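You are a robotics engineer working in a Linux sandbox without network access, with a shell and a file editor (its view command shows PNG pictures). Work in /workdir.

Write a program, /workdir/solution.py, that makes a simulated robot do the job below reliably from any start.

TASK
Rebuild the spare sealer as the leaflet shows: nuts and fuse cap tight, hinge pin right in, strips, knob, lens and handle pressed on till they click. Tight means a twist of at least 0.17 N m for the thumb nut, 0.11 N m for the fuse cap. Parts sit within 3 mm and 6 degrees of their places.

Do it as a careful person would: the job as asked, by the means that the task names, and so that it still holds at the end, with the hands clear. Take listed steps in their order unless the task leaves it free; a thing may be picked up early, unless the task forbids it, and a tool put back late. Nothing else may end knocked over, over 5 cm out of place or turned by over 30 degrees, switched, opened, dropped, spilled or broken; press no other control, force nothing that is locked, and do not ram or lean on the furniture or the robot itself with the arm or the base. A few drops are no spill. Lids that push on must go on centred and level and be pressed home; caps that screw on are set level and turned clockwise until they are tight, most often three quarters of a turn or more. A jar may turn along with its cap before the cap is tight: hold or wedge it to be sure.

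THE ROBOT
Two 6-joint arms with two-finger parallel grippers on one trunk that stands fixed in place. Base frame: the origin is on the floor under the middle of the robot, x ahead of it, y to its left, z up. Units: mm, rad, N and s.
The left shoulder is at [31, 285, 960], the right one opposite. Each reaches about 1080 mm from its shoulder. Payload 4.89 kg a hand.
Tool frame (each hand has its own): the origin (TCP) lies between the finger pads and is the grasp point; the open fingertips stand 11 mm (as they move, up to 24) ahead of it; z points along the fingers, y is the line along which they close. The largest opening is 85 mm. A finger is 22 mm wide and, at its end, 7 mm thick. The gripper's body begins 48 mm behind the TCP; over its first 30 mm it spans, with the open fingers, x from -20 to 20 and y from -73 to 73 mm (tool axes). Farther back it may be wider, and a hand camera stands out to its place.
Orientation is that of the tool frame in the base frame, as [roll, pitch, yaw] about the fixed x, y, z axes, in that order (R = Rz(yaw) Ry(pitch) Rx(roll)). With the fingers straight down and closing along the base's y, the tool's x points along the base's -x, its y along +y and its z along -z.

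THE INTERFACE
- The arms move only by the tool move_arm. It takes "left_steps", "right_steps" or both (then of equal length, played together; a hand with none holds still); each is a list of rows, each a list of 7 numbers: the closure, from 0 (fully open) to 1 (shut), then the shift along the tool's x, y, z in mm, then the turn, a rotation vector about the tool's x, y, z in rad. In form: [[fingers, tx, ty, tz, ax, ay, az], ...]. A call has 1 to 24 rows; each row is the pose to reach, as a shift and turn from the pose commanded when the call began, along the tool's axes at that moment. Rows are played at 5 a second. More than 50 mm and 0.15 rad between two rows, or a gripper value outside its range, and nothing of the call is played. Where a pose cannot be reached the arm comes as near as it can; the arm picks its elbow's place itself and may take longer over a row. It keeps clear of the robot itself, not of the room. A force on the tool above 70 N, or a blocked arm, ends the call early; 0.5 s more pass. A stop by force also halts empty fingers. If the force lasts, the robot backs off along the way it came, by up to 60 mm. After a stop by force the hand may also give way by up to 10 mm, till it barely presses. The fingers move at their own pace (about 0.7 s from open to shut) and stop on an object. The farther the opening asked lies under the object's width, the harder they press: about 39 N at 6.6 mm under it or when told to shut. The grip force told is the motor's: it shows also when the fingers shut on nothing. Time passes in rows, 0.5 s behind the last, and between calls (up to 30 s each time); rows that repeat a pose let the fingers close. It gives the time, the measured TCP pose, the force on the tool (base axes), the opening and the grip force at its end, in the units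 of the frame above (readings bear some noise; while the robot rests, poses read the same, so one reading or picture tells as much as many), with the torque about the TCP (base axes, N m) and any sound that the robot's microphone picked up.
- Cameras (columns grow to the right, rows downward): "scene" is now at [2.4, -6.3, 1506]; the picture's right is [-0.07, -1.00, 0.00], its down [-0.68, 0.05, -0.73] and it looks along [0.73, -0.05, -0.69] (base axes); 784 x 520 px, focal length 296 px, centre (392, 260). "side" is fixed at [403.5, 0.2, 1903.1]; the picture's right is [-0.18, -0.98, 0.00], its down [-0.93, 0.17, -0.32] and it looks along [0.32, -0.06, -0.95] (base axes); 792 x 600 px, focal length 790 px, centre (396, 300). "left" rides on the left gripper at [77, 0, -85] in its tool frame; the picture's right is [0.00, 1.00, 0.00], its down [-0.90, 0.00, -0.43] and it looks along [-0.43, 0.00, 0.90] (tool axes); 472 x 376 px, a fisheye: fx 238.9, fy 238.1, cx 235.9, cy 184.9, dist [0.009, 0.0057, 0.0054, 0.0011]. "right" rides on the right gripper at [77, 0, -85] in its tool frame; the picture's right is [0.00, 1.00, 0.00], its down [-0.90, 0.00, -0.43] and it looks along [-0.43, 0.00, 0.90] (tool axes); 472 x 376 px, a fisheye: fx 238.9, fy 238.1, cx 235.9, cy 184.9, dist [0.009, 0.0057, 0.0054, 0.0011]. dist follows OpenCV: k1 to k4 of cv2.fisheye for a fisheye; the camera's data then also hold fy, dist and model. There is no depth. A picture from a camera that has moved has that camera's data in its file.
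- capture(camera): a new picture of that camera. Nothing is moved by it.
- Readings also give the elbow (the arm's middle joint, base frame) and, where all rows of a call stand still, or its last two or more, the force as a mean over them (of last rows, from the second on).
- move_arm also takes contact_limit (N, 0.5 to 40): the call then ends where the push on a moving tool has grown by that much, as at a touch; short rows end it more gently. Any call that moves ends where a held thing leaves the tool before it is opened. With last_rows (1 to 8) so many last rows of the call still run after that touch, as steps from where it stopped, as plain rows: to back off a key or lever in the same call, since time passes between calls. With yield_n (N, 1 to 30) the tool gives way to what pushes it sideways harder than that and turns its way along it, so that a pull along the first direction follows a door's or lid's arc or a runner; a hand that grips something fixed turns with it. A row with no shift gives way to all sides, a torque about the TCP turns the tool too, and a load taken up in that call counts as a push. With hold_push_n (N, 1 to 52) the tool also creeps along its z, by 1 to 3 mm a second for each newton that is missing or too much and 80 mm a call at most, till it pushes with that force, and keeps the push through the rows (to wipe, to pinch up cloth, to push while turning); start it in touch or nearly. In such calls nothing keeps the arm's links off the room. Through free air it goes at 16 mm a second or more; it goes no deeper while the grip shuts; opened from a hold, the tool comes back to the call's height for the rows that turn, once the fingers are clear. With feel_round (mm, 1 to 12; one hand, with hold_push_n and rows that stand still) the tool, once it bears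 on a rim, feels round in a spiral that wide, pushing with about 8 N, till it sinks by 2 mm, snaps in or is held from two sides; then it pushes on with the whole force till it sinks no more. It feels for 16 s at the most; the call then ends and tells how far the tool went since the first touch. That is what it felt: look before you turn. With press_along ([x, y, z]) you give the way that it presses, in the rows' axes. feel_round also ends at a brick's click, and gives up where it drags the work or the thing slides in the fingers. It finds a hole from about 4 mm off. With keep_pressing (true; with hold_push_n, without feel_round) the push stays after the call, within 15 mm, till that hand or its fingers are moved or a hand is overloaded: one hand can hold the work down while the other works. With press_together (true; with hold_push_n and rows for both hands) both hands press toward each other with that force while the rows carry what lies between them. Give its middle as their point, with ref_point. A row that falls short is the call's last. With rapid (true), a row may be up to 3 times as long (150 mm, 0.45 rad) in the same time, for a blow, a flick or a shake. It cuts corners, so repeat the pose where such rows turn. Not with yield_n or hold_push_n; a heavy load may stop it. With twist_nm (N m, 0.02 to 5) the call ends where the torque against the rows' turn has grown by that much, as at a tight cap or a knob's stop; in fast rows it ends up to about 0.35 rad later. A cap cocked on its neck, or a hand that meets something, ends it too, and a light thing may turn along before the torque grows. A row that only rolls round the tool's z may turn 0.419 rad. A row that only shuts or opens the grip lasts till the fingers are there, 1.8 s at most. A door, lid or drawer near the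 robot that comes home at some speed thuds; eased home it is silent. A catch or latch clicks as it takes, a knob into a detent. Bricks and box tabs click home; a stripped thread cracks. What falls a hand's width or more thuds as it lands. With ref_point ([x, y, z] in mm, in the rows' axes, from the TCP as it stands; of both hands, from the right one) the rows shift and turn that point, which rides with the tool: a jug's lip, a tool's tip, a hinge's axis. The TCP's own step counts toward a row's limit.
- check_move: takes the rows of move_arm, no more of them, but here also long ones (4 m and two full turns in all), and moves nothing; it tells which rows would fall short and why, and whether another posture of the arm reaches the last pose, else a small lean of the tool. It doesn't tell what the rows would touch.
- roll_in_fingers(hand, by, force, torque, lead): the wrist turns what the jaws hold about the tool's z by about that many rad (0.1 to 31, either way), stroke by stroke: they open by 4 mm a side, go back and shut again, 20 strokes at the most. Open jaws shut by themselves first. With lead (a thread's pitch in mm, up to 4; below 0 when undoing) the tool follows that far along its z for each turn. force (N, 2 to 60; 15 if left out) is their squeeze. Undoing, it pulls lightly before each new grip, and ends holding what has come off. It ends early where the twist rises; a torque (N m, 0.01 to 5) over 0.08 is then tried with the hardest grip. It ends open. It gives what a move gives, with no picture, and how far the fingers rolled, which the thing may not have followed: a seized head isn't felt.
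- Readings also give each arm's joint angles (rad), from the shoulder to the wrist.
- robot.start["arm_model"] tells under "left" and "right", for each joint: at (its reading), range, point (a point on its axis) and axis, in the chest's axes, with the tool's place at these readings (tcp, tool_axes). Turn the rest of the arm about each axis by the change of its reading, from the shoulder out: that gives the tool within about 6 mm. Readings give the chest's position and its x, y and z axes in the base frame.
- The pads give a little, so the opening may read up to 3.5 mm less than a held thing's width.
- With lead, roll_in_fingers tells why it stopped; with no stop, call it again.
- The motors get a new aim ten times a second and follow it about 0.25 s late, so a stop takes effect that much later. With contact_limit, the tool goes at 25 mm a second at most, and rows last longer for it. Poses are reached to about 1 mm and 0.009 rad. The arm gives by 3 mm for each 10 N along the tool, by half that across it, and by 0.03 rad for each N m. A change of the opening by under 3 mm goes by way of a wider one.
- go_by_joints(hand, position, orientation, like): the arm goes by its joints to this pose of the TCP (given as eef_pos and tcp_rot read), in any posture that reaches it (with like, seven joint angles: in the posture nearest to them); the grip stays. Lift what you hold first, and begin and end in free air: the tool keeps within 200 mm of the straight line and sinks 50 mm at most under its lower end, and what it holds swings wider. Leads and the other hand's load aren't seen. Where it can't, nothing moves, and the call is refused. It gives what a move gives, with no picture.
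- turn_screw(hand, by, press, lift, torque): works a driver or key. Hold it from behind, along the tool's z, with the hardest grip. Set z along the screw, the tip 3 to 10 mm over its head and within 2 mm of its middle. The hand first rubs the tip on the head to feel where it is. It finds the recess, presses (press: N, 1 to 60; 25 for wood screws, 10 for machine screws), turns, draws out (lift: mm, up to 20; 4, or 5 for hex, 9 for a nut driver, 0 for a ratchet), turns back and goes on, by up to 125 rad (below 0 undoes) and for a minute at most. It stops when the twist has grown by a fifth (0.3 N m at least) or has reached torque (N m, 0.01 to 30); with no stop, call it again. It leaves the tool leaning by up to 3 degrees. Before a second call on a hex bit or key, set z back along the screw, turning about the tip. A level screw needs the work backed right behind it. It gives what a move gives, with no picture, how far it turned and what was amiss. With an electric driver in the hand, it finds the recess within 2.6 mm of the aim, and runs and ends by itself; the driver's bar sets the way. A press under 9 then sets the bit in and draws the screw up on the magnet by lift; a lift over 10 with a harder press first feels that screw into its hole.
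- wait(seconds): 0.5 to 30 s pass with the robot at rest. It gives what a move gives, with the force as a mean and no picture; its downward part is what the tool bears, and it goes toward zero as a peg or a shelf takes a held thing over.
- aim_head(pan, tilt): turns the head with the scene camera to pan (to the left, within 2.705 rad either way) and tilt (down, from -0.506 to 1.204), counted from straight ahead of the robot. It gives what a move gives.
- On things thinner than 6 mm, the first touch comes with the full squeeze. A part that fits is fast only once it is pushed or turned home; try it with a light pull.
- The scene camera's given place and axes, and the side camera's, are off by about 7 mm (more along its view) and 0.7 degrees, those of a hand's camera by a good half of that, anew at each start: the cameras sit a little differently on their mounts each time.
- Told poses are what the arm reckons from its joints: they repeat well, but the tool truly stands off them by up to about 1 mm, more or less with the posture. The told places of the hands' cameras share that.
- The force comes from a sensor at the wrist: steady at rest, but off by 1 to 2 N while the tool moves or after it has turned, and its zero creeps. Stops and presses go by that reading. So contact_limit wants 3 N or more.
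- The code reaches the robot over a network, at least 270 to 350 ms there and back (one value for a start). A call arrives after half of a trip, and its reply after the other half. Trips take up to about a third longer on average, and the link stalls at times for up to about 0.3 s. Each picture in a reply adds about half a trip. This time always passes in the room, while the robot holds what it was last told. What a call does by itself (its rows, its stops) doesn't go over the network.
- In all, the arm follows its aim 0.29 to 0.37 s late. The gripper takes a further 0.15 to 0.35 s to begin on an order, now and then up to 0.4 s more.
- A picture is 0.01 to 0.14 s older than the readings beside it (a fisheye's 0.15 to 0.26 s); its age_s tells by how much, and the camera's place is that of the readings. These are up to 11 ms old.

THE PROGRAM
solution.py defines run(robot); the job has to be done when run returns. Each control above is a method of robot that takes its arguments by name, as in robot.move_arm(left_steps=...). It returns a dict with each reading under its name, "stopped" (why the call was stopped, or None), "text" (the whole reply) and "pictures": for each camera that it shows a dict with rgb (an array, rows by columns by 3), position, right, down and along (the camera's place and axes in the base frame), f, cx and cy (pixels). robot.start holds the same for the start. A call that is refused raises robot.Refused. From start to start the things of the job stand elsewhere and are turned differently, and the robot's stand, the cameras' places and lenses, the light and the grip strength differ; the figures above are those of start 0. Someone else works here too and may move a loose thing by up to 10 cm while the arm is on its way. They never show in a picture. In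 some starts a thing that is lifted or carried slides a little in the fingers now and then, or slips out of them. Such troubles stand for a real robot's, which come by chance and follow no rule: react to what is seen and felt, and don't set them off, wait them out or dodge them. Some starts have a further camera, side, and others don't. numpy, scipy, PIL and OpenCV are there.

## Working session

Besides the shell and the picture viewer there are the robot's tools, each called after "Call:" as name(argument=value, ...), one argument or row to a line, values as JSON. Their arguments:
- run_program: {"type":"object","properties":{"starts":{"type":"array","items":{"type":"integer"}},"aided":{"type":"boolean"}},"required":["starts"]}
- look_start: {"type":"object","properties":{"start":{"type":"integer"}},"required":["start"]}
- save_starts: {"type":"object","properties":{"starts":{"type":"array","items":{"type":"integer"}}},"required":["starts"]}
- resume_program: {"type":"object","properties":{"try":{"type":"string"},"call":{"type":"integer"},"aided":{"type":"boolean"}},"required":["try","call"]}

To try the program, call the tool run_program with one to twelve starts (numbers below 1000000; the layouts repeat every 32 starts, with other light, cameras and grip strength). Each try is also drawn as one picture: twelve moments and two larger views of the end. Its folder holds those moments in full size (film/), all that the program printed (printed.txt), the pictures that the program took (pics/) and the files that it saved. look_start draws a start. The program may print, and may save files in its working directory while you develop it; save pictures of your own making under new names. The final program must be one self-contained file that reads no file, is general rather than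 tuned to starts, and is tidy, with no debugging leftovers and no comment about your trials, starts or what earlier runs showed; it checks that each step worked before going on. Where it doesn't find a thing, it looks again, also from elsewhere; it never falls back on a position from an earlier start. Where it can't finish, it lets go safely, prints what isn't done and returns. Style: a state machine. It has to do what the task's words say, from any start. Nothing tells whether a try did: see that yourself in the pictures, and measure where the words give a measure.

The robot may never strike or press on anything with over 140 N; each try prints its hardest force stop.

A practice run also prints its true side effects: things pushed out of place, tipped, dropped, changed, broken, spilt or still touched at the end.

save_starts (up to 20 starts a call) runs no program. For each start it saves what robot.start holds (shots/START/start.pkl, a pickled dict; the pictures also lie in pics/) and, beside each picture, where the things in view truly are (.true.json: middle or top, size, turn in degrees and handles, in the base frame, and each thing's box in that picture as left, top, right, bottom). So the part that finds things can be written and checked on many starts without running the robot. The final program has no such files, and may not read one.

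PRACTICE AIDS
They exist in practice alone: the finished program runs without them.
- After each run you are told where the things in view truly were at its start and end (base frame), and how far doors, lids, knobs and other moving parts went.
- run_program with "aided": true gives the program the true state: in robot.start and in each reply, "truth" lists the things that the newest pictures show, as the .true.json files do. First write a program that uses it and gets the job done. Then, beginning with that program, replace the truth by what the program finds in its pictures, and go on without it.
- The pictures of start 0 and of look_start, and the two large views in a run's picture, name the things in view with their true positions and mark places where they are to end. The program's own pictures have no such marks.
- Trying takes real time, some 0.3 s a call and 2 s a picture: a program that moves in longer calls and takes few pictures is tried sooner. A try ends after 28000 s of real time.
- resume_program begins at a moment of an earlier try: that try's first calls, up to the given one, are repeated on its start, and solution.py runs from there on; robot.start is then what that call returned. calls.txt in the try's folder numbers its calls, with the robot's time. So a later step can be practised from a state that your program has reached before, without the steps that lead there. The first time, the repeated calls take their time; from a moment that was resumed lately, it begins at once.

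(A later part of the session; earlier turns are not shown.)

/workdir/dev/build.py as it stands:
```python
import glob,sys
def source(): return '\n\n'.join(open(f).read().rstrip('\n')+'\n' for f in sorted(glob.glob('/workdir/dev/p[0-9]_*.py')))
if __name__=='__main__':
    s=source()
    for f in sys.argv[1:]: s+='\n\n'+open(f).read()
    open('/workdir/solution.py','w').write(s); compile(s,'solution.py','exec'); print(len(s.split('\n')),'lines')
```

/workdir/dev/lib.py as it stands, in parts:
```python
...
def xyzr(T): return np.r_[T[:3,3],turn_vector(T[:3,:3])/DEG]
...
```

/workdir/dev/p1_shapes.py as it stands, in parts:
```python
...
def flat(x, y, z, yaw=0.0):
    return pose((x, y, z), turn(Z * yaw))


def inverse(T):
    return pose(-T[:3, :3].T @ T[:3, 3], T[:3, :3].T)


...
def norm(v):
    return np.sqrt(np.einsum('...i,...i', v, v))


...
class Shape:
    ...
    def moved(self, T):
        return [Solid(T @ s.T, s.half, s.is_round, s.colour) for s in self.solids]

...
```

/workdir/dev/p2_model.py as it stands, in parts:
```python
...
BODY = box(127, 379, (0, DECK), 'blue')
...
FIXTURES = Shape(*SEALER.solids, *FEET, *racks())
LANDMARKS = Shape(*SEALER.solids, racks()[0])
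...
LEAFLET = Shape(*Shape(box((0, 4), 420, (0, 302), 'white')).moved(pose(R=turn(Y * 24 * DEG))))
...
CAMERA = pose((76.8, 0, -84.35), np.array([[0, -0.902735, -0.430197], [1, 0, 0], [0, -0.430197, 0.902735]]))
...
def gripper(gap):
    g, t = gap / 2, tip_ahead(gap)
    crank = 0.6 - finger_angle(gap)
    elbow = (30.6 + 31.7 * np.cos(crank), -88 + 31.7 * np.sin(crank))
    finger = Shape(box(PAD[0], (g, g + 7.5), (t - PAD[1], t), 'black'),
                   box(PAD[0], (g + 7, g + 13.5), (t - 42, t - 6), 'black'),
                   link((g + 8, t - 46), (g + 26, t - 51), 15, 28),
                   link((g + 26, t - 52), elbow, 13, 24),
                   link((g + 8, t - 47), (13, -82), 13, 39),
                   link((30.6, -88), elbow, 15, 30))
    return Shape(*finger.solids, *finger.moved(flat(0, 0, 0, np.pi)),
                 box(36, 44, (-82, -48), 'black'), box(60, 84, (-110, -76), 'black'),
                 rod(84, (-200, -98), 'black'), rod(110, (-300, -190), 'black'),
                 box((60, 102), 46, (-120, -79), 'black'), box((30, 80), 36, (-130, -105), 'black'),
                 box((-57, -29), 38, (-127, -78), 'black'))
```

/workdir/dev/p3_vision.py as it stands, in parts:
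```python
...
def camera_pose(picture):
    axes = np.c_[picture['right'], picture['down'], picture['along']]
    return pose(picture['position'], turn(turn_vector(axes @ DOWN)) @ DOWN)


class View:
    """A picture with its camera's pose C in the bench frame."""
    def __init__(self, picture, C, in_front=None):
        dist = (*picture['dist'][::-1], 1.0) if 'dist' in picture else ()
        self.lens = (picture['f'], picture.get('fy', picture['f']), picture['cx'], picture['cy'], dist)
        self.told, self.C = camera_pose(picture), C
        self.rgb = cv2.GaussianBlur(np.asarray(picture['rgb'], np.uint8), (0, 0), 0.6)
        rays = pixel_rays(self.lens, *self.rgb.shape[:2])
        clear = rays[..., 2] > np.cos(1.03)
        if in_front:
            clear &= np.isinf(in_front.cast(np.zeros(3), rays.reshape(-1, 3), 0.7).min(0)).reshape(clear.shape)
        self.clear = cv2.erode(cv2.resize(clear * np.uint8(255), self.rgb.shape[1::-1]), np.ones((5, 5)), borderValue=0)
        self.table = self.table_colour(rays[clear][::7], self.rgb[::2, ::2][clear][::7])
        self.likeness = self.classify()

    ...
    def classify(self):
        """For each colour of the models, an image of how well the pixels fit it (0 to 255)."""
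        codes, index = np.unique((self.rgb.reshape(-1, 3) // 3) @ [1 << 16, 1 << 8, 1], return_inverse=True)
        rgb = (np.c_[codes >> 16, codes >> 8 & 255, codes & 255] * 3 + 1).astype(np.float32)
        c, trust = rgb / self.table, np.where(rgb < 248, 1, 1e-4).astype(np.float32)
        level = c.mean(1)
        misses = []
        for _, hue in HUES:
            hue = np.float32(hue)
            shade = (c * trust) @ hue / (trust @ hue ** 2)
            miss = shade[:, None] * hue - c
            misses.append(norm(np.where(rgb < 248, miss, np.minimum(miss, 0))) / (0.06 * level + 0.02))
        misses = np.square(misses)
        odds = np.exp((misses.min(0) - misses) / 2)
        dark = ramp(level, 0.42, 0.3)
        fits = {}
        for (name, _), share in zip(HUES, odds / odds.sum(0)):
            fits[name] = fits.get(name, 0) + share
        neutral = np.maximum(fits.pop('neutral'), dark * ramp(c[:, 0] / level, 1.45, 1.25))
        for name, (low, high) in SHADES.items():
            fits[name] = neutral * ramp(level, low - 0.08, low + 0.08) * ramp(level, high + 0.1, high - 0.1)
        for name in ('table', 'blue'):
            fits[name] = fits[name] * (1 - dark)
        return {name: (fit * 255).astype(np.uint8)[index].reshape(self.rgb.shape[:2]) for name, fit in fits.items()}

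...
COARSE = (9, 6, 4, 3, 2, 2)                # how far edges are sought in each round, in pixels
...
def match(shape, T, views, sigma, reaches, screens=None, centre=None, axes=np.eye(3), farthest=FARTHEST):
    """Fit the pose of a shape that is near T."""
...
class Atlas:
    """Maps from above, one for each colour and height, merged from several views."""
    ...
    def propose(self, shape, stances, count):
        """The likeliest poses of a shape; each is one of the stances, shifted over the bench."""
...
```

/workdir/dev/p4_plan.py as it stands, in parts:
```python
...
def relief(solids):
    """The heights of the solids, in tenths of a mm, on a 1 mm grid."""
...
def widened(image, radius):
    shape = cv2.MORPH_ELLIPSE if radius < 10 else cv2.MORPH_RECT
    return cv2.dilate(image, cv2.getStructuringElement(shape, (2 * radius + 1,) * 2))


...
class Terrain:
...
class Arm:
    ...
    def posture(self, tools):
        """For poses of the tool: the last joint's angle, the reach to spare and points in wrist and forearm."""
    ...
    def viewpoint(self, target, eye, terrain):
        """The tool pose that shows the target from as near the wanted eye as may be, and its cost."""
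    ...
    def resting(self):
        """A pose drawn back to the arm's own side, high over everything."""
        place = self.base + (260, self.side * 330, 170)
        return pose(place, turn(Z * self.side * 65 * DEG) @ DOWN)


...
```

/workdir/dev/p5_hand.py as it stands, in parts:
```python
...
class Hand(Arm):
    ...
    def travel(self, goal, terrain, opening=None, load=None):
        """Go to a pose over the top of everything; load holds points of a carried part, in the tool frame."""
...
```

View /workdir/v/a.png

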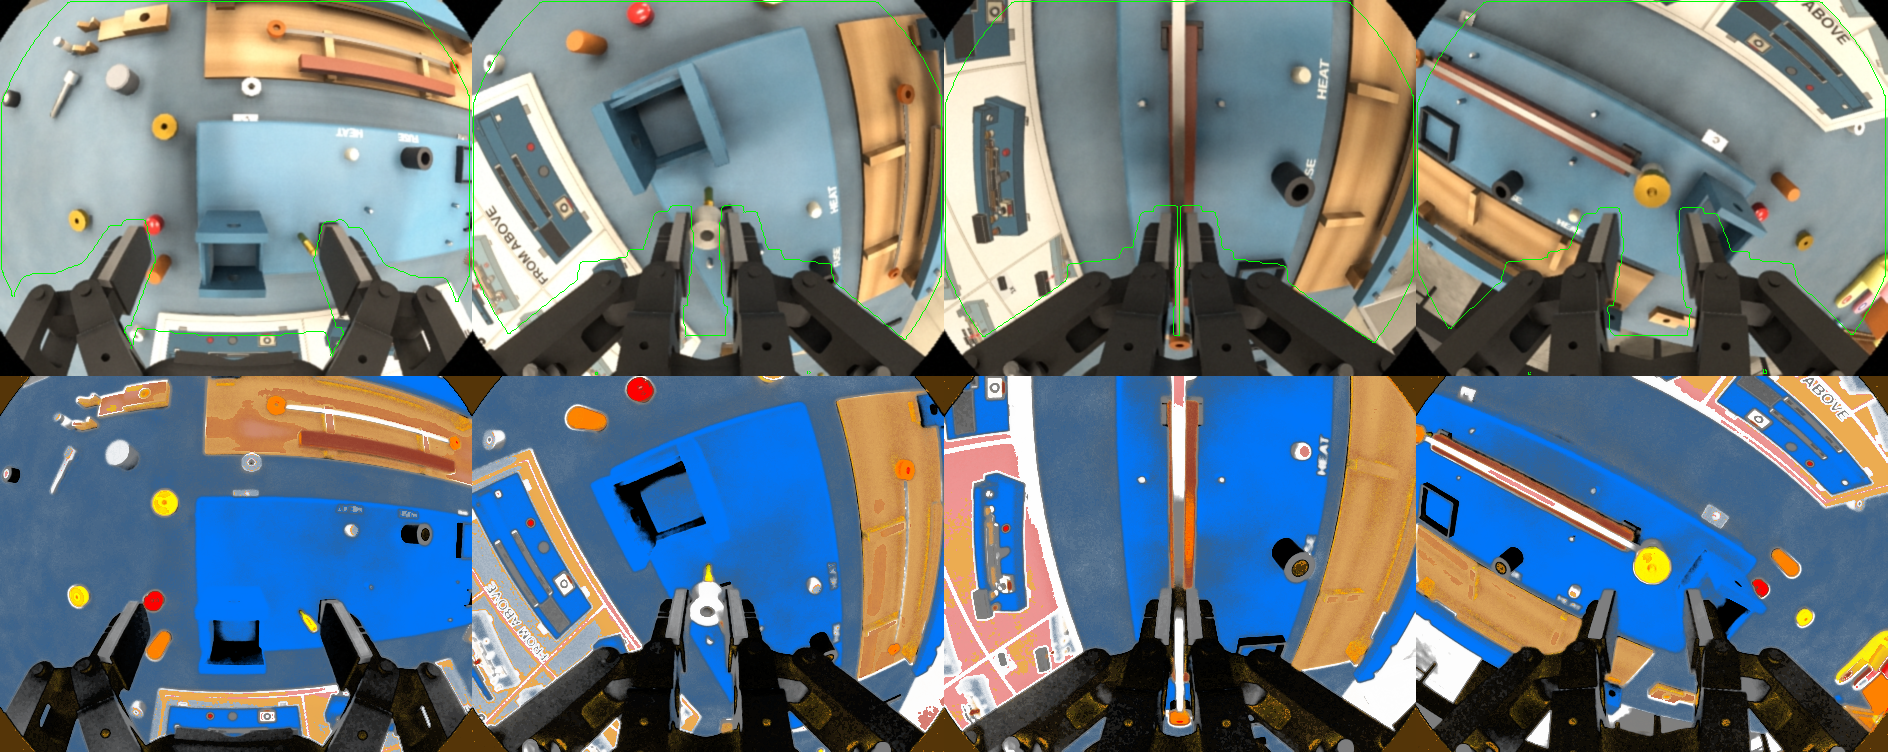

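```bash
cd /workdir && python3 - <<'E'
s=open('dev/p3_vision.py').read()
s=s.replace("norm(np.where(rgb < 248, miss, np.minimum(miss, 0)))","norm(np.where(rgb < 248, miss, np.minimum(miss, 0.25 * miss)))")
s=s.replace("np.where(rgb < 248, 1, 1e-4)","np.where(rgb < 248, 1, 0.05)")
s=s.replace("rays.reshape(-1, 3), 0.7)","rays.reshape(-1, 3), 0.4)").replace("np.ones((5, 5)), borderValue=0","np.ones((3, 3)), borderValue=0")
open('dev/p3_vision.py','w').write(s)
s=open('dev/p2_model.py').read()
s=s.replace("box(36, 44, (-82, -48), 'black')","box(26, 44, (-82, -48), 'black')")
open('dev/p2_model.py','w').write(s)
E
cat > dev/e_survey.py <<'E'
import sys,pickle,time
np.set_printoptions(precision=2,suppress=True,linewidth=170)
NEAR = (((-90, 110, 300), (-50, 60, 50)), ((-95, 130, 175), (0, 110, 50)), ((-5, 205, 190), (0, 115, 50)),
        ((100, 130, 220), (55, 110, 30)), ((-10, 25, 185), (0, 120, 50)))
WIDE = (((-170, 90, 260), (-160, 90, 0)), ((-320, 100, 240), (-220, 100, 0)), ((-230, 290, 240), (-170, 290, 0)),
        ((-180, 480, 270), (-140, 470, 0)), ((40, 470, 270), (40, 470, 0)), ((110, 290, 250), (90, 290, 0)))
def run(robot):
    sys.stdout=open('log.txt','w',buffering=1)
    d=robot.start; pan=d['head pan, tilt'][0]
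    B=flat(0,0,740,pan)@flat(860,0,0)
    vs=[View(p,inverse(B)@camera_pose(p),Shape(*gripper(85).moved(inverse(CAMERA))[:14]) if k!='scene' else None) for k,p in d['pictures'].items() if k!='side']
    A=Atlas(vs,(-600,400),(-700,700),10,farthest=2000)
    c=A.propose(LANDMARKS,[flat(0,0,0,a*DEG) for a in range(-90,90,6)],2)
    m=max((match(LANDMARKS,T,vs,(20,20,0,0,0,.1),COARSE,farthest=2000) for T in c),key=lambda m:m.support)
    S=B@m.T
    for v in vs:
        v.C=inverse(m.T)@v.C
        v.C=inverse(match(LANDMARKS,np.eye(4),[v],(5,5,5,.012,.012,.012),COARSE,centre=v.C[:3,3],farthest=2000).T)@v.C
    L=max((match(LEAFLET,flat(140,y,0),vs,(80,80,0,0,0,.3),(25,18,12)+COARSE,Shape(BODY),farthest=2000) for y in (-60,60)),key=lambda m:m.support)
    print(xyzr(S),xyzr(L.T),list(d['pictures']))
    H=widened(relief([*FIXTURES.solids,*LEAFLET.moved(L.T)]),20); H=np.maximum(H,650)
    ter=Terrain(H)
    hands=[Hand(robot,n,S) for n in('right','left')]
    hands[1].travel(hands[1].resting(),ter)
    data=[]
    for h in hands:
        for i,(e,t) in enumerate(NEAR+WIDE):
            k=np.array([1,h.side,1]); T,c=h.viewpoint(k*t,k*e,ter)
            if not np.isfinite(c): print('none',i); continue
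            try: h.travel(T,ter,85)
            except Mishap as ex: print(ex,h.reply['text'][-300:])
            for rep in range(2 if i in(2,4) else 1):
                p=robot.capture(camera=h.name)['pictures'][h.name]; data.append(dict(p,hand=h.name,i=i,rep=rep,aim=h.aim))
                print(h.name,i,round(c,1),h.reply['time'],xyzr(inverse(h.aim)@camera_pose(p)@inverse(CAMERA)),(T@CAMERA)[:3,3],h.posture(T[None])[0])
            h.aim=camera_pose(p)@inverse(CAMERA)
        if h.side<0: h.travel(h.resting(),ter)
    pickle.dump(dict(S=S,L=L.T,data=data,start={k:v for k,v in d['pictures'].items() if k!='side'}),open('survey.pkl','wb'))
    print('cpu',time.process_time())
E
python3 dev/build.py dev/e_survey.py; df -h . | tail -1
```

```text
1081 lines
/dev/vda        252G  1.9G   80G   3% /
```

Call:
run_program(
  starts=[0,5,7,9,11,12,13,21,22,24,25,26],
)

```text
start 0: the program crashed; ended at 0 s after 0 calls; force stops 0; side effects: none; picture: runs/007_start0/film.png
truly, at the start (base frame, mm): ceramic bush middle [885.0, -496.0, 747.0], turned -21.0 degrees; ceramic bush middle [875.0, -335.0, 747.0], turned -55.0 degrees; insulating bar middle [769.0, -331.0, 749.0], turned -101.0 degrees; heating element middle [694.0, -111.0, 757.0], turned -88.0 degrees; glass cloth cover middle [837.0, 164.0, 749.0], turned 5.0 degrees; timer module middle [783.0, 271.0, 757.0], turned 180.0 degrees; cartridge fuse middle [675.0, -366.0, 759.0], turned -90.0 degrees; rubber buffer middle [838.0, -371.0, 761.0], turned 0.0 degrees; spare sealer arm middle [650.0, -112.0, 776.0], turned -90.0 degrees; hinge pin middle [661.0, -440.0, 756.0], turned -87.0 degrees; thumb nut middle [1060.0, -359.0, 746.0], turned 96.0 degrees; thumb nut middle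 [876.0, -446.0, 746.0], turned -41.0 degrees; clamp strip middle [840.0, 225.0, 753.0], turned 0.0 degrees; clamp strip middle [974.0, 323.0, 753.0], turned -26.0 degrees; timer knob middle [721.0, -493.0, 749.0], turned 157.0 degrees; fuse cap middle [815.0, -497.0, 754.0], turned 40.0 degrees
truly, at the end (base frame, mm): ceramic bush middle [885.0, -496.0, 747.0], turned -21.0 degrees; ceramic bush middle [875.0, -335.0, 747.0], turned -55.0 degrees; insulating bar middle [769.0, -331.0, 749.0], turned -101.0 degrees; heating element middle [694.0, -111.0, 757.0], turned -88.0 degrees; glass cloth cover middle [837.0, 164.0, 749.0], turned 5.0 degrees; timer module middle [783.0, 271.0, 757.0], turned 180.0 degrees; cartridge fuse middle [675.0, -366.0, 759.0], turned -90.0 degrees; rubber buffer middle [838.0, -371.0, 761.0], turned 0.0 degrees; spare sealer arm middle [650.0, -112.0, 776.0], turned -90.0 degrees; hinge pin middle [661.0, -440.0, 756.0], turned -87.0 degrees; thumb nut middle [1060.0, -359.0, 746.0], turned 96.0 degrees; thumb nut middle [876.0, -446.0, 746.0], turned -41.0 degrees; clamp strip middle [840.0, 225.0, 753.0], turned 0.0 degrees; clamp strip middle [974.0, 323.0, 753.0], turned -26.0 degrees; timer knob middle [721.0, -493.0, 749.0], turned 157.0 degrees; fuse cap middle [815.0, -497.0, 754.0], turned 40.0 degrees
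Traceback (most recent call last):
  File "solution.py", line 1062, in run
    print(xyzr(S),xyzr(L.T),list(d['pictures']))
          ^^^^
NameError: name 'xyzr' is not defined

start 5: the program crashed; ended at 0 s after 0 calls; force stops 0; side effects: none; picture: runs/007_start5/film.png
truly, at the start (base frame, mm): ceramic bush middle [649.0, -578.0, 747.0], turned -149.0 degrees; ceramic bush middle [962.0, -262.0, 747.0], turned 172.0 degrees; insulating bar middle [746.0, -114.0, 762.0], turned -90.0 degrees; heating element middle [703.0, -190.0, 761.0], turned -94.0 degrees; glass cloth cover middle [985.0, 75.0, 749.0], turned 166.0 degrees; timer module middle [721.0, 50.0, 757.0], turned -82.0 degrees; cartridge fuse middle [738.0, -523.0, 759.0], turned 9.0 degrees; rubber buffer middle [784.0, -231.0, 761.0], turned -39.0 degrees; spare sealer arm middle [650.0, -211.0, 776.0], turned -90.0 degrees; hinge pin middle [679.0, -540.0, 757.0], turned -90.0 degrees; thumb nut middle [783.0, -444.0, 746.0], turned -94.0 degrees; thumb nut middle [871.0, -506.0, 746.0], turned 67.0 degrees; clamp strip middle [706.0, 110.0, 753.0], turned -4.0 degrees; clamp strip middle [879.0, 247.0, 753.0], turned 10.0 degrees; timer knob middle [768.0, -577.0, 749.0], turned -57.0 degrees; fuse cap middle [853.0, -442.0, 754.0], turned -137.0 degrees
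truly, at the end (base frame, mm): ceramic bush middle [649.0, -578.0, 747.0], turned -149.0 degrees; ceramic bush middle [962.0, -262.0, 747.0], turned 172.0 degrees; insulating bar middle [746.0, -114.0, 762.0], turned -90.0 degrees; heating element middle [703.0, -190.0, 761.0], turned -94.0 degrees; glass cloth cover middle [985.0, 75.0, 749.0], turned 166.0 degrees; timer module middle [721.0, 50.0, 757.0], turned -82.0 degrees; cartridge fuse middle [738.0, -523.0, 759.0], turned 9.0 degrees; rubber buffer middle [784.0, -231.0, 761.0], turned -39.0 degrees; spare sealer arm middle [650.0, -211.0, 776.0], turned -90.0 degrees; hinge pin middle [679.0, -540.0, 757.0], turned -90.0 degrees; thumb nut middle [783.0, -444.0, 746.0], turned -94.0 degrees; thumb nut middle [871.0, -506.0, 746.0], turned 67.0 degrees; clamp strip middle [706.0, 110.0, 753.0], turned -4.0 degrees; clamp strip middle [879.0, 247.0, 753.0], turned 10.0 degrees; timer knob middle [768.0, -577.0, 749.0], turned -57.0 degrees; fuse cap middle [853.0, -442.0, 754.0], turned -137.0 degrees
Traceback (most recent call last):
  File "solution.py", line 1062, in run
    print(xyzr(S),xyzr(L.T),list(d['pictures']))
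          ^^^^
NameError: name 'xyzr' is not defined

start 7: the program crashed; ended at 0 s after 0 calls; force stops 0; side effects: none; picture: runs/007_start7/film.png
truly, at the start (base frame, mm): ceramic bush middle [778.0, -210.0, 747.0], turned -156.0 degrees; ceramic bush middle [900.0, -145.0, 747.0], turned -56.0 degrees; insulating bar middle [749.0, 64.0, 758.0], turned 100.0 degrees; heating element middle [702.0, 190.0, 761.0], turned -90.0 degrees; glass cloth cover middle [842.0, 459.0, 749.0], turned -7.0 degrees; timer module middle [624.0, 488.0, 757.0], turned -52.0 degrees; cartridge fuse middle [600.0, -72.0, 759.0], turned -50.0 degrees; rubber buffer middle [631.0, -255.0, 761.0], turned 114.0 degrees; spare sealer arm middle [650.0, 188.0, 776.0], turned -90.0 degrees; hinge pin middle [664.0, -217.0, 746.0], turned -104.0 degrees; thumb nut middle [811.0, -60.0, 746.0], turned -16.0 degrees; thumb nut middle [778.0, -161.0, 746.0], turned -86.0 degrees; clamp strip middle [834.0, 555.0, 753.0], turned -21.0 degrees; clamp strip middle [928.0, 626.0, 753.0], turned 170.0 degrees; timer knob middle [838.0, -326.0, 749.0], turned 43.0 degrees; fuse cap middle [934.0, -228.0, 754.0], turned 147.0 degrees
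truly, at the end (base frame, mm): ceramic bush middle [778.0, -210.0, 747.0], turned -156.0 degrees; ceramic bush middle [900.0, -145.0, 747.0], turned -56.0 degrees; insulating bar middle [749.0, 64.0, 758.0], turned 100.0 degrees; heating element middle [702.0, 190.0, 761.0], turned -90.0 degrees; glass cloth cover middle [842.0, 459.0, 749.0], turned -7.0 degrees; timer module middle [624.0, 488.0, 757.0], turned -52.0 degrees; cartridge fuse middle [600.0, -72.0, 759.0], turned -50.0 degrees; rubber buffer middle [631.0, -255.0, 761.0], turned 114.0 degrees; spare sealer arm middle [650.0, 188.0, 776.0], turned -90.0 degrees; hinge pin middle [664.0, -217.0, 746.0], turned -104.0 degrees; thumb nut middle [811.0, -60.0, 746.0], turned -16.0 degrees; thumb nut middle [778.0, -161.0, 746.0], turned -86.0 degrees; clamp strip middle [834.0, 555.0, 753.0], turned -21.0 degrees; clamp strip middle [928.0, 626.0, 753.0], turned 170.0 degrees; timer knob middle [838.0, -326.0, 749.0], turned 43.0 degrees; fuse cap middle [934.0, -228.0, 754.0], turned 147.0 degrees
Traceback (most recent call last):
  File "solution.py", line 1062, in run
    print(xyzr(S),xyzr(L.T),list(d['pictures']))
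          ^^^^
NameError: name 'xyzr' is not defined

start 9: the program crashed; ended at 0 s after 0 calls; force stops 0; side effects: none; picture: runs/007_start9/film.png
truly, at the start (base frame, mm): ceramic bush middle [832.0, -510.0, 747.0], turned -95.0 degrees; ceramic bush middle [754.0, -632.0, 747.0], turned -76.0 degrees; insulating bar middle [696.0, -391.0, 747.0], turned -132.0 degrees; heating element middle [645.0, -372.0, 761.0], turned -134.0 degrees; glass cloth cover middle [897.0, -255.0, 749.0], turned -53.0 degrees; timer module middle [959.0, -411.0, 757.0], turned 95.0 degrees; cartridge fuse middle [453.0, -577.0, 759.0], turned -60.0 degrees; rubber buffer middle [405.0, -494.0, 761.0], turned -139.0 degrees; spare sealer arm middle [593.0, -326.0, 776.0], turned -135.0 degrees; hinge pin middle [482.0, -646.0, 746.0], turned 128.0 degrees; thumb nut middle [593.0, -627.0, 746.0], turned 84.0 degrees; thumb nut middle [577.0, -700.0, 746.0], turned -122.0 degrees; clamp strip middle [976.0, -224.0, 753.0], turned -49.0 degrees; clamp strip middle [1046.0, -177.0, 753.0], turned 133.0 degrees; timer knob middle [400.0, -657.0, 749.0], turned -90.0 degrees; fuse cap middle [539.0, -745.0, 754.0], turned -4.0 degrees
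truly, at the end (base frame, mm): ceramic bush middle [832.0, -510.0, 747.0], turned -95.0 degrees; ceramic bush middle [754.0, -632.0, 747.0], turned -76.0 degrees; insulating bar middle [696.0, -391.0, 747.0], turned -132.0 degrees; heating element middle [645.0, -372.0, 761.0], turned -134.0 degrees; glass cloth cover middle [897.0, -255.0, 749.0], turned -53.0 degrees; timer module middle [959.0, -411.0, 757.0], turned 95.0 degrees; cartridge fuse middle [453.0, -577.0, 759.0], turned -60.0 degrees; rubber buffer middle [405.0, -494.0, 761.0], turned -139.0 degrees; spare sealer arm middle [593.0, -326.0, 776.0], turned -135.0 degrees; hinge pin middle [482.0, -646.0, 746.0], turned 128.0 degrees; thumb nut middle [593.0, -627.0, 746.0], turned 84.0 degrees; thumb nut middle [577.0, -700.0, 746.0], turned -122.0 degrees; clamp strip middle [976.0, -224.0, 753.0], turned -49.0 degrees; clamp strip middle [1046.0, -177.0, 753.0], turned 133.0 degrees; timer knob middle [400.0, -657.0, 749.0], turned -90.0 degrees; fuse cap middle [539.0, -745.0, 754.0], turned -4.0 degrees
Traceback (most recent call last):
  File "solution.py", line 1062, in run
    print(xyzr(S),xyzr(L.T),list(d['pictures']))
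          ^^^^
NameError: name 'xyzr' is not defined

start 11: the program crashed; ended at 0 s after 0 calls; force stops 0; side effects: none; picture: runs/007_start11/film.png
truly, at the start (base frame, mm): ceramic bush middle [945.0, 122.0, 747.0], turned -17.0 degrees; ceramic bush middle [849.0, 240.0, 747.0], turned 119.0 degrees; insulating bar middle [504.0, 544.0, 753.0], turned 134.0 degrees; heating element middle [610.0, 383.0, 761.0], turned -45.0 degrees; glass cloth cover middle [516.0, 677.0, 749.0], turned 40.0 degrees; timer module middle [479.0, 875.0, 757.0], turned -110.0 degrees; cartridge fuse middle [903.0, 237.0, 759.0], turned 66.0 degrees; rubber buffer middle [796.0, 270.0, 761.0], turned -111.0 degrees; spare sealer arm middle [574.0, 345.0, 776.0], turned -45.0 degrees; hinge pin middle [773.0, 118.0, 746.0], turned 137.0 degrees; thumb nut middle [892.0, 302.0, 746.0], turned -151.0 degrees; thumb nut middle [947.0, 285.0, 746.0], turned -117.0 degrees; clamp strip middle [476.0, 732.0, 753.0], turned 47.0 degrees; clamp strip middle [395.0, 769.0, 753.0], turned -134.0 degrees; timer knob middle [953.0, 229.0, 749.0], turned 145.0 degrees; fuse cap middle [1013.0, 238.0, 754.0], turned 130.0 degrees
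truly, at the end (base frame, mm): ceramic bush middle [945.0, 122.0, 747.0], turned -17.0 degrees; ceramic bush middle [849.0, 240.0, 747.0], turned 119.0 degrees; insulating bar middle [504.0, 544.0, 753.0], turned 134.0 degrees; heating element middle [610.0, 383.0, 761.0], turned -45.0 degrees; glass cloth cover middle [516.0, 677.0, 749.0], turned 40.0 degrees; timer module middle [479.0, 875.0, 757.0], turned -110.0 degrees; cartridge fuse middle [903.0, 237.0, 759.0], turned 66.0 degrees; rubber buffer middle [796.0, 270.0, 761.0], turned -111.0 degrees; spare sealer arm middle [574.0, 345.0, 776.0], turned -45.0 degrees; hinge pin middle [773.0, 118.0, 746.0], turned 137.0 degrees; thumb nut middle [892.0, 302.0, 746.0], turned -151.0 degrees; thumb nut middle [947.0, 285.0, 746.0], turned -117.0 degrees; clamp strip middle [476.0, 732.0, 753.0], turned 47.0 degrees; clamp strip middle [395.0, 769.0, 753.0], turned -134.0 degrees; timer knob middle [953.0, 229.0, 749.0], turned 145.0 degrees; fuse cap middle [1013.0, 238.0, 754.0], turned 130.0 degrees
Traceback (most recent call last):
  File "solution.py", line 1062, in run
    print(xyzr(S),xyzr(L.T),list(d['pictures']))
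          ^^^^
NameError: name 'xyzr' is not defined

start 12: the program crashed; ended at 0 s after 0 calls; force stops 0; side effects: none; picture: runs/007_start12/film.png
truly, at the start (base frame, mm): ceramic bush middle [859.0, -376.0, 747.0], turned 51.0 degrees; ceramic bush middle [900.0, -260.0, 747.0], turned 55.0 degrees; insulating bar middle [826.0, 202.0, 747.0], turned -175.0 degrees; heating element middle [722.0, -14.0, 761.0], turned -90.0 degrees; glass cloth cover middle [816.0, 244.0, 749.0], turned 7.0 degrees; timer module middle [654.0, 254.0, 757.0], turned -9.0 degrees; cartridge fuse middle [734.0, -237.0, 759.0], turned -55.0 degrees; rubber buffer middle [627.0, -306.0, 761.0], turned -5.0 degrees; spare sealer arm middle [650.0, -12.0, 776.0], turned -90.0 degrees; hinge pin middle [699.0, -434.0, 746.0], turned -178.0 degrees; thumb nut middle [833.0, -262.0, 746.0], turned 32.0 degrees; thumb nut middle [943.0, -377.0, 746.0], turned 69.0 degrees; clamp strip middle [912.0, 331.0, 753.0], turned 3.0 degrees; clamp strip middle [918.0, 412.0, 753.0], turned 13.0 degrees; timer knob middle [789.0, -350.0, 749.0], turned -81.0 degrees; fuse cap middle [725.0, -332.0, 754.0], turned 139.0 degrees
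truly, at the end (base frame, mm): ceramic bush middle [859.0, -376.0, 747.0], turned 51.0 degrees; ceramic bush middle [900.0, -260.0, 747.0], turned 55.0 degrees; insulating bar middle [826.0, 202.0, 747.0], turned -175.0 degrees; heating element middle [722.0, -14.0, 761.0], turned -90.0 degrees; glass cloth cover middle [816.0, 244.0, 749.0], turned 7.0 degrees; timer module middle [654.0, 254.0, 757.0], turned -9.0 degrees; cartridge fuse middle [734.0, -237.0, 759.0], turned -55.0 degrees; rubber buffer middle [627.0, -306.0, 761.0], turned -5.0 degrees; spare sealer arm middle [650.0, -12.0, 776.0], turned -90.0 degrees; hinge pin middle [699.0, -434.0, 746.0], turned -178.0 degrees; thumb nut middle [833.0, -262.0, 746.0], turned 32.0 degrees; thumb nut middle [943.0, -377.0, 746.0], turned 69.0 degrees; clamp strip middle [912.0, 331.0, 753.0], turned 3.0 degrees; clamp strip middle [918.0, 412.0, 753.0], turned 13.0 degrees; timer knob middle [789.0, -350.0, 749.0], turned -81.0 degrees; fuse cap middle [725.0, -332.0, 754.0], turned 139.0 degrees
Traceback (most recent call last):
  File "solution.py", line 1062, in run
    print(xyzr(S),xyzr(L.T),list(d['pictures']))
          ^^^^
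NameError: name 'xyzr' is not defined

start 13: the program crashed; ended at 0 s after 0 calls; force stops 0; side effects: none; picture: runs/007_start13/film.png
truly, at the start (base frame, mm): ceramic bush middle [679.0, 435.0, 747.0], turned -133.0 degrees; ceramic bush middle [1021.0, 235.0, 747.0], turned 144.0 degrees; insulating bar middle [574.0, 506.0, 759.0], turned 119.0 degrees; heating element middle [610.0, 380.0, 761.0], turned -46.0 degrees; glass cloth cover middle [518.0, 646.0, 749.0], turned 36.0 degrees; timer module middle [650.0, 725.0, 757.0], turned -82.0 degrees; cartridge fuse middle [798.0, 280.0, 759.0], turned -96.0 degrees; rubber buffer middle [946.0, 123.0, 761.0], turned -174.0 degrees; spare sealer arm middle [574.0, 346.0, 776.0], turned -45.0 degrees; hinge pin middle [824.0, 167.0, 749.0], turned 131.0 degrees; thumb nut middle [832.0, 240.0, 746.0], turned 173.0 degrees; thumb nut middle [980.0, 324.0, 746.0], turned -139.0 degrees; clamp strip middle [444.0, 678.0, 753.0], turned 45.0 degrees; clamp strip middle [580.0, 865.0, 753.0], turned 37.0 degrees; timer knob middle [842.0, 86.0, 749.0], turned -60.0 degrees; fuse cap middle [997.0, 141.0, 754.0], turned 117.0 degrees
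truly, at the end (base frame, mm): ceramic bush middle [679.0, 435.0, 747.0], turned -133.0 degrees; ceramic bush middle [1021.0, 235.0, 747.0], turned 144.0 degrees; insulating bar middle [574.0, 506.0, 759.0], turned 119.0 degrees; heating element middle [610.0, 380.0, 761.0], turned -46.0 degrees; glass cloth cover middle [518.0, 646.0, 749.0], turned 36.0 degrees; timer module middle [650.0, 725.0, 757.0], turned -82.0 degrees; cartridge fuse middle [798.0, 280.0, 759.0], turned -96.0 degrees; rubber buffer middle [946.0, 123.0, 761.0], turned -174.0 degrees; spare sealer arm middle [574.0, 346.0, 776.0], turned -45.0 degrees; hinge pin middle [824.0, 167.0, 749.0], turned 131.0 degrees; thumb nut middle [832.0, 240.0, 746.0], turned 173.0 degrees; thumb nut middle [980.0, 324.0, 746.0], turned -139.0 degrees; clamp strip middle [444.0, 678.0, 753.0], turned 45.0 degrees; clamp strip middle [580.0, 865.0, 753.0], turned 37.0 degrees; timer knob middle [842.0, 86.0, 749.0], turned -60.0 degrees; fuse cap middle [997.0, 141.0, 754.0], turned 117.0 degrees
Traceback (most recent call last):
  File "solution.py", line 1062, in run
    print(xyzr(S),xyzr(L.T),list(d['pictures']))
          ^^^^
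NameError: name 'xyzr' is not defined

start 21: the program crashed; ended at 0 s after 0 calls; force stops 0; side effects: none; picture: runs/007_start21/film.png
truly, at the start (base frame, mm): ceramic bush middle [626.0, -293.0, 747.0], turned 89.0 degrees; ceramic bush middle [790.0, -216.0, 747.0], turned -180.0 degrees; insulating bar middle [948.0, -22.0, 747.0], turned 88.0 degrees; heating element middle [707.0, 7.0, 761.0], turned -89.0 degrees; glass cloth cover middle [794.0, 254.0, 749.0], turned -8.0 degrees; timer module middle [642.0, 233.0, 757.0], turned 37.0 degrees; cartridge fuse middle [742.0, -299.0, 759.0], turned -177.0 degrees; rubber buffer middle [891.0, -324.0, 761.0], turned 0.0 degrees; spare sealer arm middle [650.0, -11.0, 776.0], turned -90.0 degrees; hinge pin middle [679.0, -340.0, 757.0], turned -90.0 degrees; thumb nut middle [741.0, -242.0, 746.0], turned 156.0 degrees; thumb nut middle [838.0, -274.0, 746.0], turned -101.0 degrees; clamp strip middle [901.0, 334.0, 753.0], turned 7.0 degrees; clamp strip middle [898.0, 422.0, 753.0], turned 142.0 degrees; timer knob middle [634.0, -387.0, 749.0], turned 17.0 degrees; fuse cap middle [845.0, -348.0, 754.0], turned 84.0 degrees
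truly, at the end (base frame, mm): ceramic bush middle [626.0, -293.0, 747.0], turned 89.0 degrees; ceramic bush middle [790.0, -216.0, 747.0], turned -180.0 degrees; insulating bar middle [948.0, -22.0, 747.0], turned 88.0 degrees; heating element middle [707.0, 7.0, 761.0], turned -89.0 degrees; glass cloth cover middle [794.0, 254.0, 749.0], turned -8.0 degrees; timer module middle [642.0, 233.0, 757.0], turned 37.0 degrees; cartridge fuse middle [742.0, -299.0, 759.0], turned -177.0 degrees; rubber buffer middle [891.0, -324.0, 761.0], turned 0.0 degrees; spare sealer arm middle [650.0, -11.0, 776.0], turned -90.0 degrees; hinge pin middle [679.0, -340.0, 757.0], turned -90.0 degrees; thumb nut middle [741.0, -242.0, 746.0], turned 156.0 degrees; thumb nut middle [838.0, -274.0, 746.0], turned -101.0 degrees; clamp strip middle [901.0, 334.0, 753.0], turned 7.0 degrees; clamp strip middle [898.0, 422.0, 753.0], turned 142.0 degrees; timer knob middle [634.0, -387.0, 749.0], turned 17.0 degrees; fuse cap middle [845.0, -348.0, 754.0], turned 84.0 degrees
Traceback (most recent call last):
  File "solution.py", line 1062, in run
    print(xyzr(S),xyzr(L.T),list(d['pictures']))
          ^^^^
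NameError: name 'xyzr' is not defined

start 22: the program crashed; ended at 0 s after 0 calls; force stops 0; side effects: none; picture: runs/007_start22/film.png
truly, at the start (base frame, mm): ceramic bush middle [811.0, -276.0, 747.0], turned -52.0 degrees; ceramic bush middle [742.0, -86.0, 747.0], turned -25.0 degrees; insulating bar middle [740.0, 190.0, 765.0], turned -90.0 degrees; heating element middle [702.0, 209.0, 761.0], turned -88.0 degrees; glass cloth cover middle [839.0, 458.0, 749.0], turned 2.0 degrees; timer module middle [767.0, 381.0, 757.0], turned -76.0 degrees; cartridge fuse middle [675.0, -66.0, 759.0], turned -90.0 degrees; rubber buffer middle [702.0, -268.0, 761.0], turned -107.0 degrees; spare sealer arm middle [650.0, 188.0, 776.0], turned -90.0 degrees; hinge pin middle [671.0, -112.0, 749.0], turned -75.0 degrees; thumb nut middle [888.0, -99.0, 746.0], turned 63.0 degrees; thumb nut middle [832.0, -72.0, 746.0], turned 75.0 degrees; clamp strip middle [841.0, 525.0, 753.0], turned 3.0 degrees; clamp strip middle [947.0, 608.0, 753.0], turned 155.0 degrees; timer knob middle [777.0, -180.0, 749.0], turned -60.0 degrees; fuse cap middle [817.0, -127.0, 754.0], turned -48.0 degrees
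truly, at the end (base frame, mm): ceramic bush middle [811.0, -276.0, 747.0], turned -52.0 degrees; ceramic bush middle [742.0, -86.0, 747.0], turned -25.0 degrees; insulating bar middle [740.0, 190.0, 765.0], turned -90.0 degrees; heating element middle [702.0, 209.0, 761.0], turned -88.0 degrees; glass cloth cover middle [839.0, 458.0, 749.0], turned 2.0 degrees; timer module middle [767.0, 381.0, 757.0], turned -76.0 degrees; cartridge fuse middle [675.0, -66.0, 759.0], turned -90.0 degrees; rubber buffer middle [702.0, -268.0, 761.0], turned -107.0 degrees; spare sealer arm middle [650.0, 188.0, 776.0], turned -90.0 degrees; hinge pin middle [671.0, -112.0, 749.0], turned -75.0 degrees; thumb nut middle [888.0, -99.0, 746.0], turned 63.0 degrees; thumb nut middle [832.0, -72.0, 746.0], turned 75.0 degrees; clamp strip middle [841.0, 525.0, 753.0], turned 3.0 degrees; clamp strip middle [947.0, 608.0, 753.0], turned 155.0 degrees; timer knob middle [777.0, -180.0, 749.0], turned -60.0 degrees; fuse cap middle [817.0, -127.0, 754.0], turned -48.0 degrees
Traceback (most recent call last):
  File "solution.py", line 1062, in run
    print(xyzr(S),xyzr(L.T),list(d['pictures']))
          ^^^^
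NameError: name 'xyzr' is not defined

start 24: the program crashed; ended at 0 s after 0 calls; force stops 0; side effects: none; picture: runs/007_start24/film.png
truly, at the start (base frame, mm): ceramic bush middle [714.0, -285.0, 747.0], turned 86.0 degrees; ceramic bush middle [953.0, -286.0, 747.0], turned 27.0 degrees; insulating bar middle [770.0, -45.0, 747.0], turned -91.0 degrees; heating element middle [697.0, -12.0, 757.0], turned -83.0 degrees; glass cloth cover middle [859.0, 240.0, 749.0], turned 7.0 degrees; timer module middle [659.0, 287.0, 757.0], turned 100.0 degrees; cartridge fuse middle [753.0, -280.0, 759.0], turned -178.0 degrees; rubber buffer middle [882.0, -341.0, 761.0], turned 123.0 degrees; spare sealer arm middle [819.0, -433.0, 766.0], turned 179.0 degrees; hinge pin middle [632.0, -347.0, 746.0], turned -50.0 degrees; thumb nut middle [812.0, -254.0, 746.0], turned 35.0 degrees; thumb nut middle [760.0, -332.0, 746.0], turned 158.0 degrees; clamp strip middle [870.0, 353.0, 753.0], turned -2.0 degrees; clamp strip middle [742.0, 465.0, 753.0], turned -8.0 degrees; timer knob middle [713.0, -383.0, 749.0], turned 35.0 degrees; fuse cap middle [865.0, -275.0, 754.0], turned -90.0 degrees
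truly, at the end (base frame, mm): ceramic bush middle [714.0, -285.0, 747.0], turned 86.0 degrees; ceramic bush middle [953.0, -286.0, 747.0], turned 27.0 degrees; insulating bar middle [770.0, -45.0, 747.0], turned -91.0 degrees; heating element middle [697.0, -12.0, 757.0], turned -83.0 degrees; glass cloth cover middle [859.0, 240.0, 749.0], turned 7.0 degrees; timer module middle [659.0, 287.0, 757.0], turned 100.0 degrees; cartridge fuse middle [753.0, -280.0, 759.0], turned -178.0 degrees; rubber buffer middle [882.0, -341.0, 761.0], turned 123.0 degrees; spare sealer arm middle [819.0, -433.0, 766.0], turned 179.0 degrees; hinge pin middle [632.0, -347.0, 746.0], turned -50.0 degrees; thumb nut middle [812.0, -254.0, 746.0], turned 35.0 degrees; thumb nut middle [760.0, -332.0, 746.0], turned 158.0 degrees; clamp strip middle [870.0, 353.0, 753.0], turned -2.0 degrees; clamp strip middle [742.0, 465.0, 753.0], turned -8.0 degrees; timer knob middle [713.0, -383.0, 749.0], turned 35.0 degrees; fuse cap middle [865.0, -275.0, 754.0], turned -90.0 degrees
Traceback (most recent call last):
  File "solution.py", line 1062, in run
    print(xyzr(S),xyzr(L.T),list(d['pictures']))
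          ^^^^
NameError: name 'xyzr' is not defined

start 25: the program crashed; ended at 0 s after 0 calls; force stops 0; side effects: none; picture: runs/007_start25/film.png
truly, at the start (base frame, mm): ceramic bush middle [922.0, -436.0, 747.0], turned 149.0 degrees; ceramic bush middle [967.0, -202.0, 747.0], turned -20.0 degrees; insulating bar middle [864.0, 144.0, 748.0], turned 4.0 degrees; heating element middle [702.0, -160.0, 761.0], turned -90.0 degrees; glass cloth cover middle [903.0, 112.0, 749.0], turned -169.0 degrees; timer module middle [724.0, 224.0, 757.0], turned 132.0 degrees; cartridge fuse middle [749.0, -476.0, 759.0], turned -164.0 degrees; rubber buffer middle [964.0, -108.0, 761.0], turned -51.0 degrees; spare sealer arm middle [650.0, -162.0, 776.0], turned -90.0 degrees; hinge pin middle [687.0, -565.0, 746.0], turned -180.0 degrees; thumb nut middle [802.0, -450.0, 746.0], turned -84.0 degrees; thumb nut middle [869.0, -397.0, 746.0], turned 77.0 degrees; clamp strip middle [953.0, 222.0, 753.0], turned 14.0 degrees; clamp strip middle [812.0, 301.0, 753.0], turned -9.0 degrees; timer knob middle [860.0, -632.0, 749.0], turned 135.0 degrees; fuse cap middle [896.0, -552.0, 754.0], turned -53.0 degrees
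truly, at the end (base frame, mm): ceramic bush middle [922.0, -436.0, 747.0], turned 149.0 degrees; ceramic bush middle [967.0, -202.0, 747.0], turned -20.0 degrees; insulating bar middle [864.0, 144.0, 748.0], turned 4.0 degrees; heating element middle [702.0, -160.0, 761.0], turned -90.0 degrees; glass cloth cover middle [903.0, 112.0, 749.0], turned -169.0 degrees; timer module middle [724.0, 224.0, 757.0], turned 132.0 degrees; cartridge fuse middle [749.0, -476.0, 759.0], turned -164.0 degrees; rubber buffer middle [964.0, -108.0, 761.0], turned -51.0 degrees; spare sealer arm middle [650.0, -162.0, 776.0], turned -90.0 degrees; hinge pin middle [687.0, -565.0, 746.0], turned -180.0 degrees; thumb nut middle [802.0, -450.0, 746.0], turned -84.0 degrees; thumb nut middle [869.0, -397.0, 746.0], turned 77.0 degrees; clamp strip middle [953.0, 222.0, 753.0], turned 14.0 degrees; clamp strip middle [812.0, 301.0, 753.0], turned -9.0 degrees; timer knob middle [860.0, -632.0, 749.0], turned 135.0 degrees; fuse cap middle [896.0, -552.0, 754.0], turned -53.0 degrees
Traceback (most recent call last):
  File "solution.py", line 1062, in run
    print(xyzr(S),xyzr(L.T),list(d['pictures']))
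          ^^^^
NameError: name 'xyzr' is not defined

start 26: the program crashed; ended at 0 s after 0 calls; force stops 0; side effects: none; picture: runs/007_start26/film.png
truly, at the start (base frame, mm): ceramic bush middle [609.0, -24.0, 747.0], turned -125.0 degrees; ceramic bush middle [918.0, -222.0, 747.0], turned -157.0 degrees; insulating bar middle [979.0, -76.0, 747.0], turned 97.0 degrees; heating element middle [679.0, -7.0, 749.0], turned -89.0 degrees; glass cloth cover middle [827.0, 259.0, 749.0], turned 174.0 degrees; timer module middle [653.0, 272.0, 757.0], turned 17.0 degrees; cartridge fuse middle [614.0, -220.0, 759.0], turned -60.0 degrees; rubber buffer middle [941.0, -347.0, 761.0], turned 169.0 degrees; spare sealer arm middle [778.0, -69.0, 766.0], turned -88.0 degrees; hinge pin middle [734.0, -312.0, 746.0], turned -80.0 degrees; thumb nut middle [979.0, -251.0, 746.0], turned -41.0 degrees; thumb nut middle [859.0, -370.0, 746.0], turned -34.0 degrees; clamp strip middle [856.0, 323.0, 753.0], turned 0.0 degrees; clamp strip middle [918.0, 428.0, 753.0], turned 152.0 degrees; timer knob middle [694.0, -387.0, 749.0], turned 19.0 degrees; fuse cap middle [903.0, -478.0, 754.0], turned -112.0 degrees
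truly, at the end (base frame, mm): ceramic bush middle [609.0, -24.0, 747.0], turned -125.0 degrees; ceramic bush middle [918.0, -222.0, 747.0], turned -157.0 degrees; insulating bar middle [979.0, -76.0, 747.0], turned 97.0 degrees; heating element middle [679.0, -7.0, 749.0], turned -89.0 degrees; glass cloth cover middle [827.0, 259.0, 749.0], turned 174.0 degrees; timer module middle [653.0, 272.0, 757.0], turned 17.0 degrees; cartridge fuse middle [614.0, -220.0, 759.0], turned -60.0 degrees; rubber buffer middle [941.0, -347.0, 761.0], turned 169.0 degrees; spare sealer arm middle [778.0, -69.0, 766.0], turned -88.0 degrees; hinge pin middle [734.0, -312.0, 746.0], turned -80.0 degrees; thumb nut middle [979.0, -251.0, 746.0], turned -41.0 degrees; thumb nut middle [859.0, -370.0, 746.0], turned -34.0 degrees; clamp strip middle [856.0, 323.0, 753.0], turned 0.0 degrees; clamp strip middle [918.0, 428.0, 753.0], turned 152.0 degrees; timer knob middle [694.0, -387.0, 749.0], turned 19.0 degrees; fuse cap middle [903.0, -478.0, 754.0], turned -112.0 degrees
Traceback (most recent call last):
  File "solution.py", line 1062, in run
    print(xyzr(S),xyzr(L.T),list(d['pictures']))
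          ^^^^
NameError: name 'xyzr' is not defined
```

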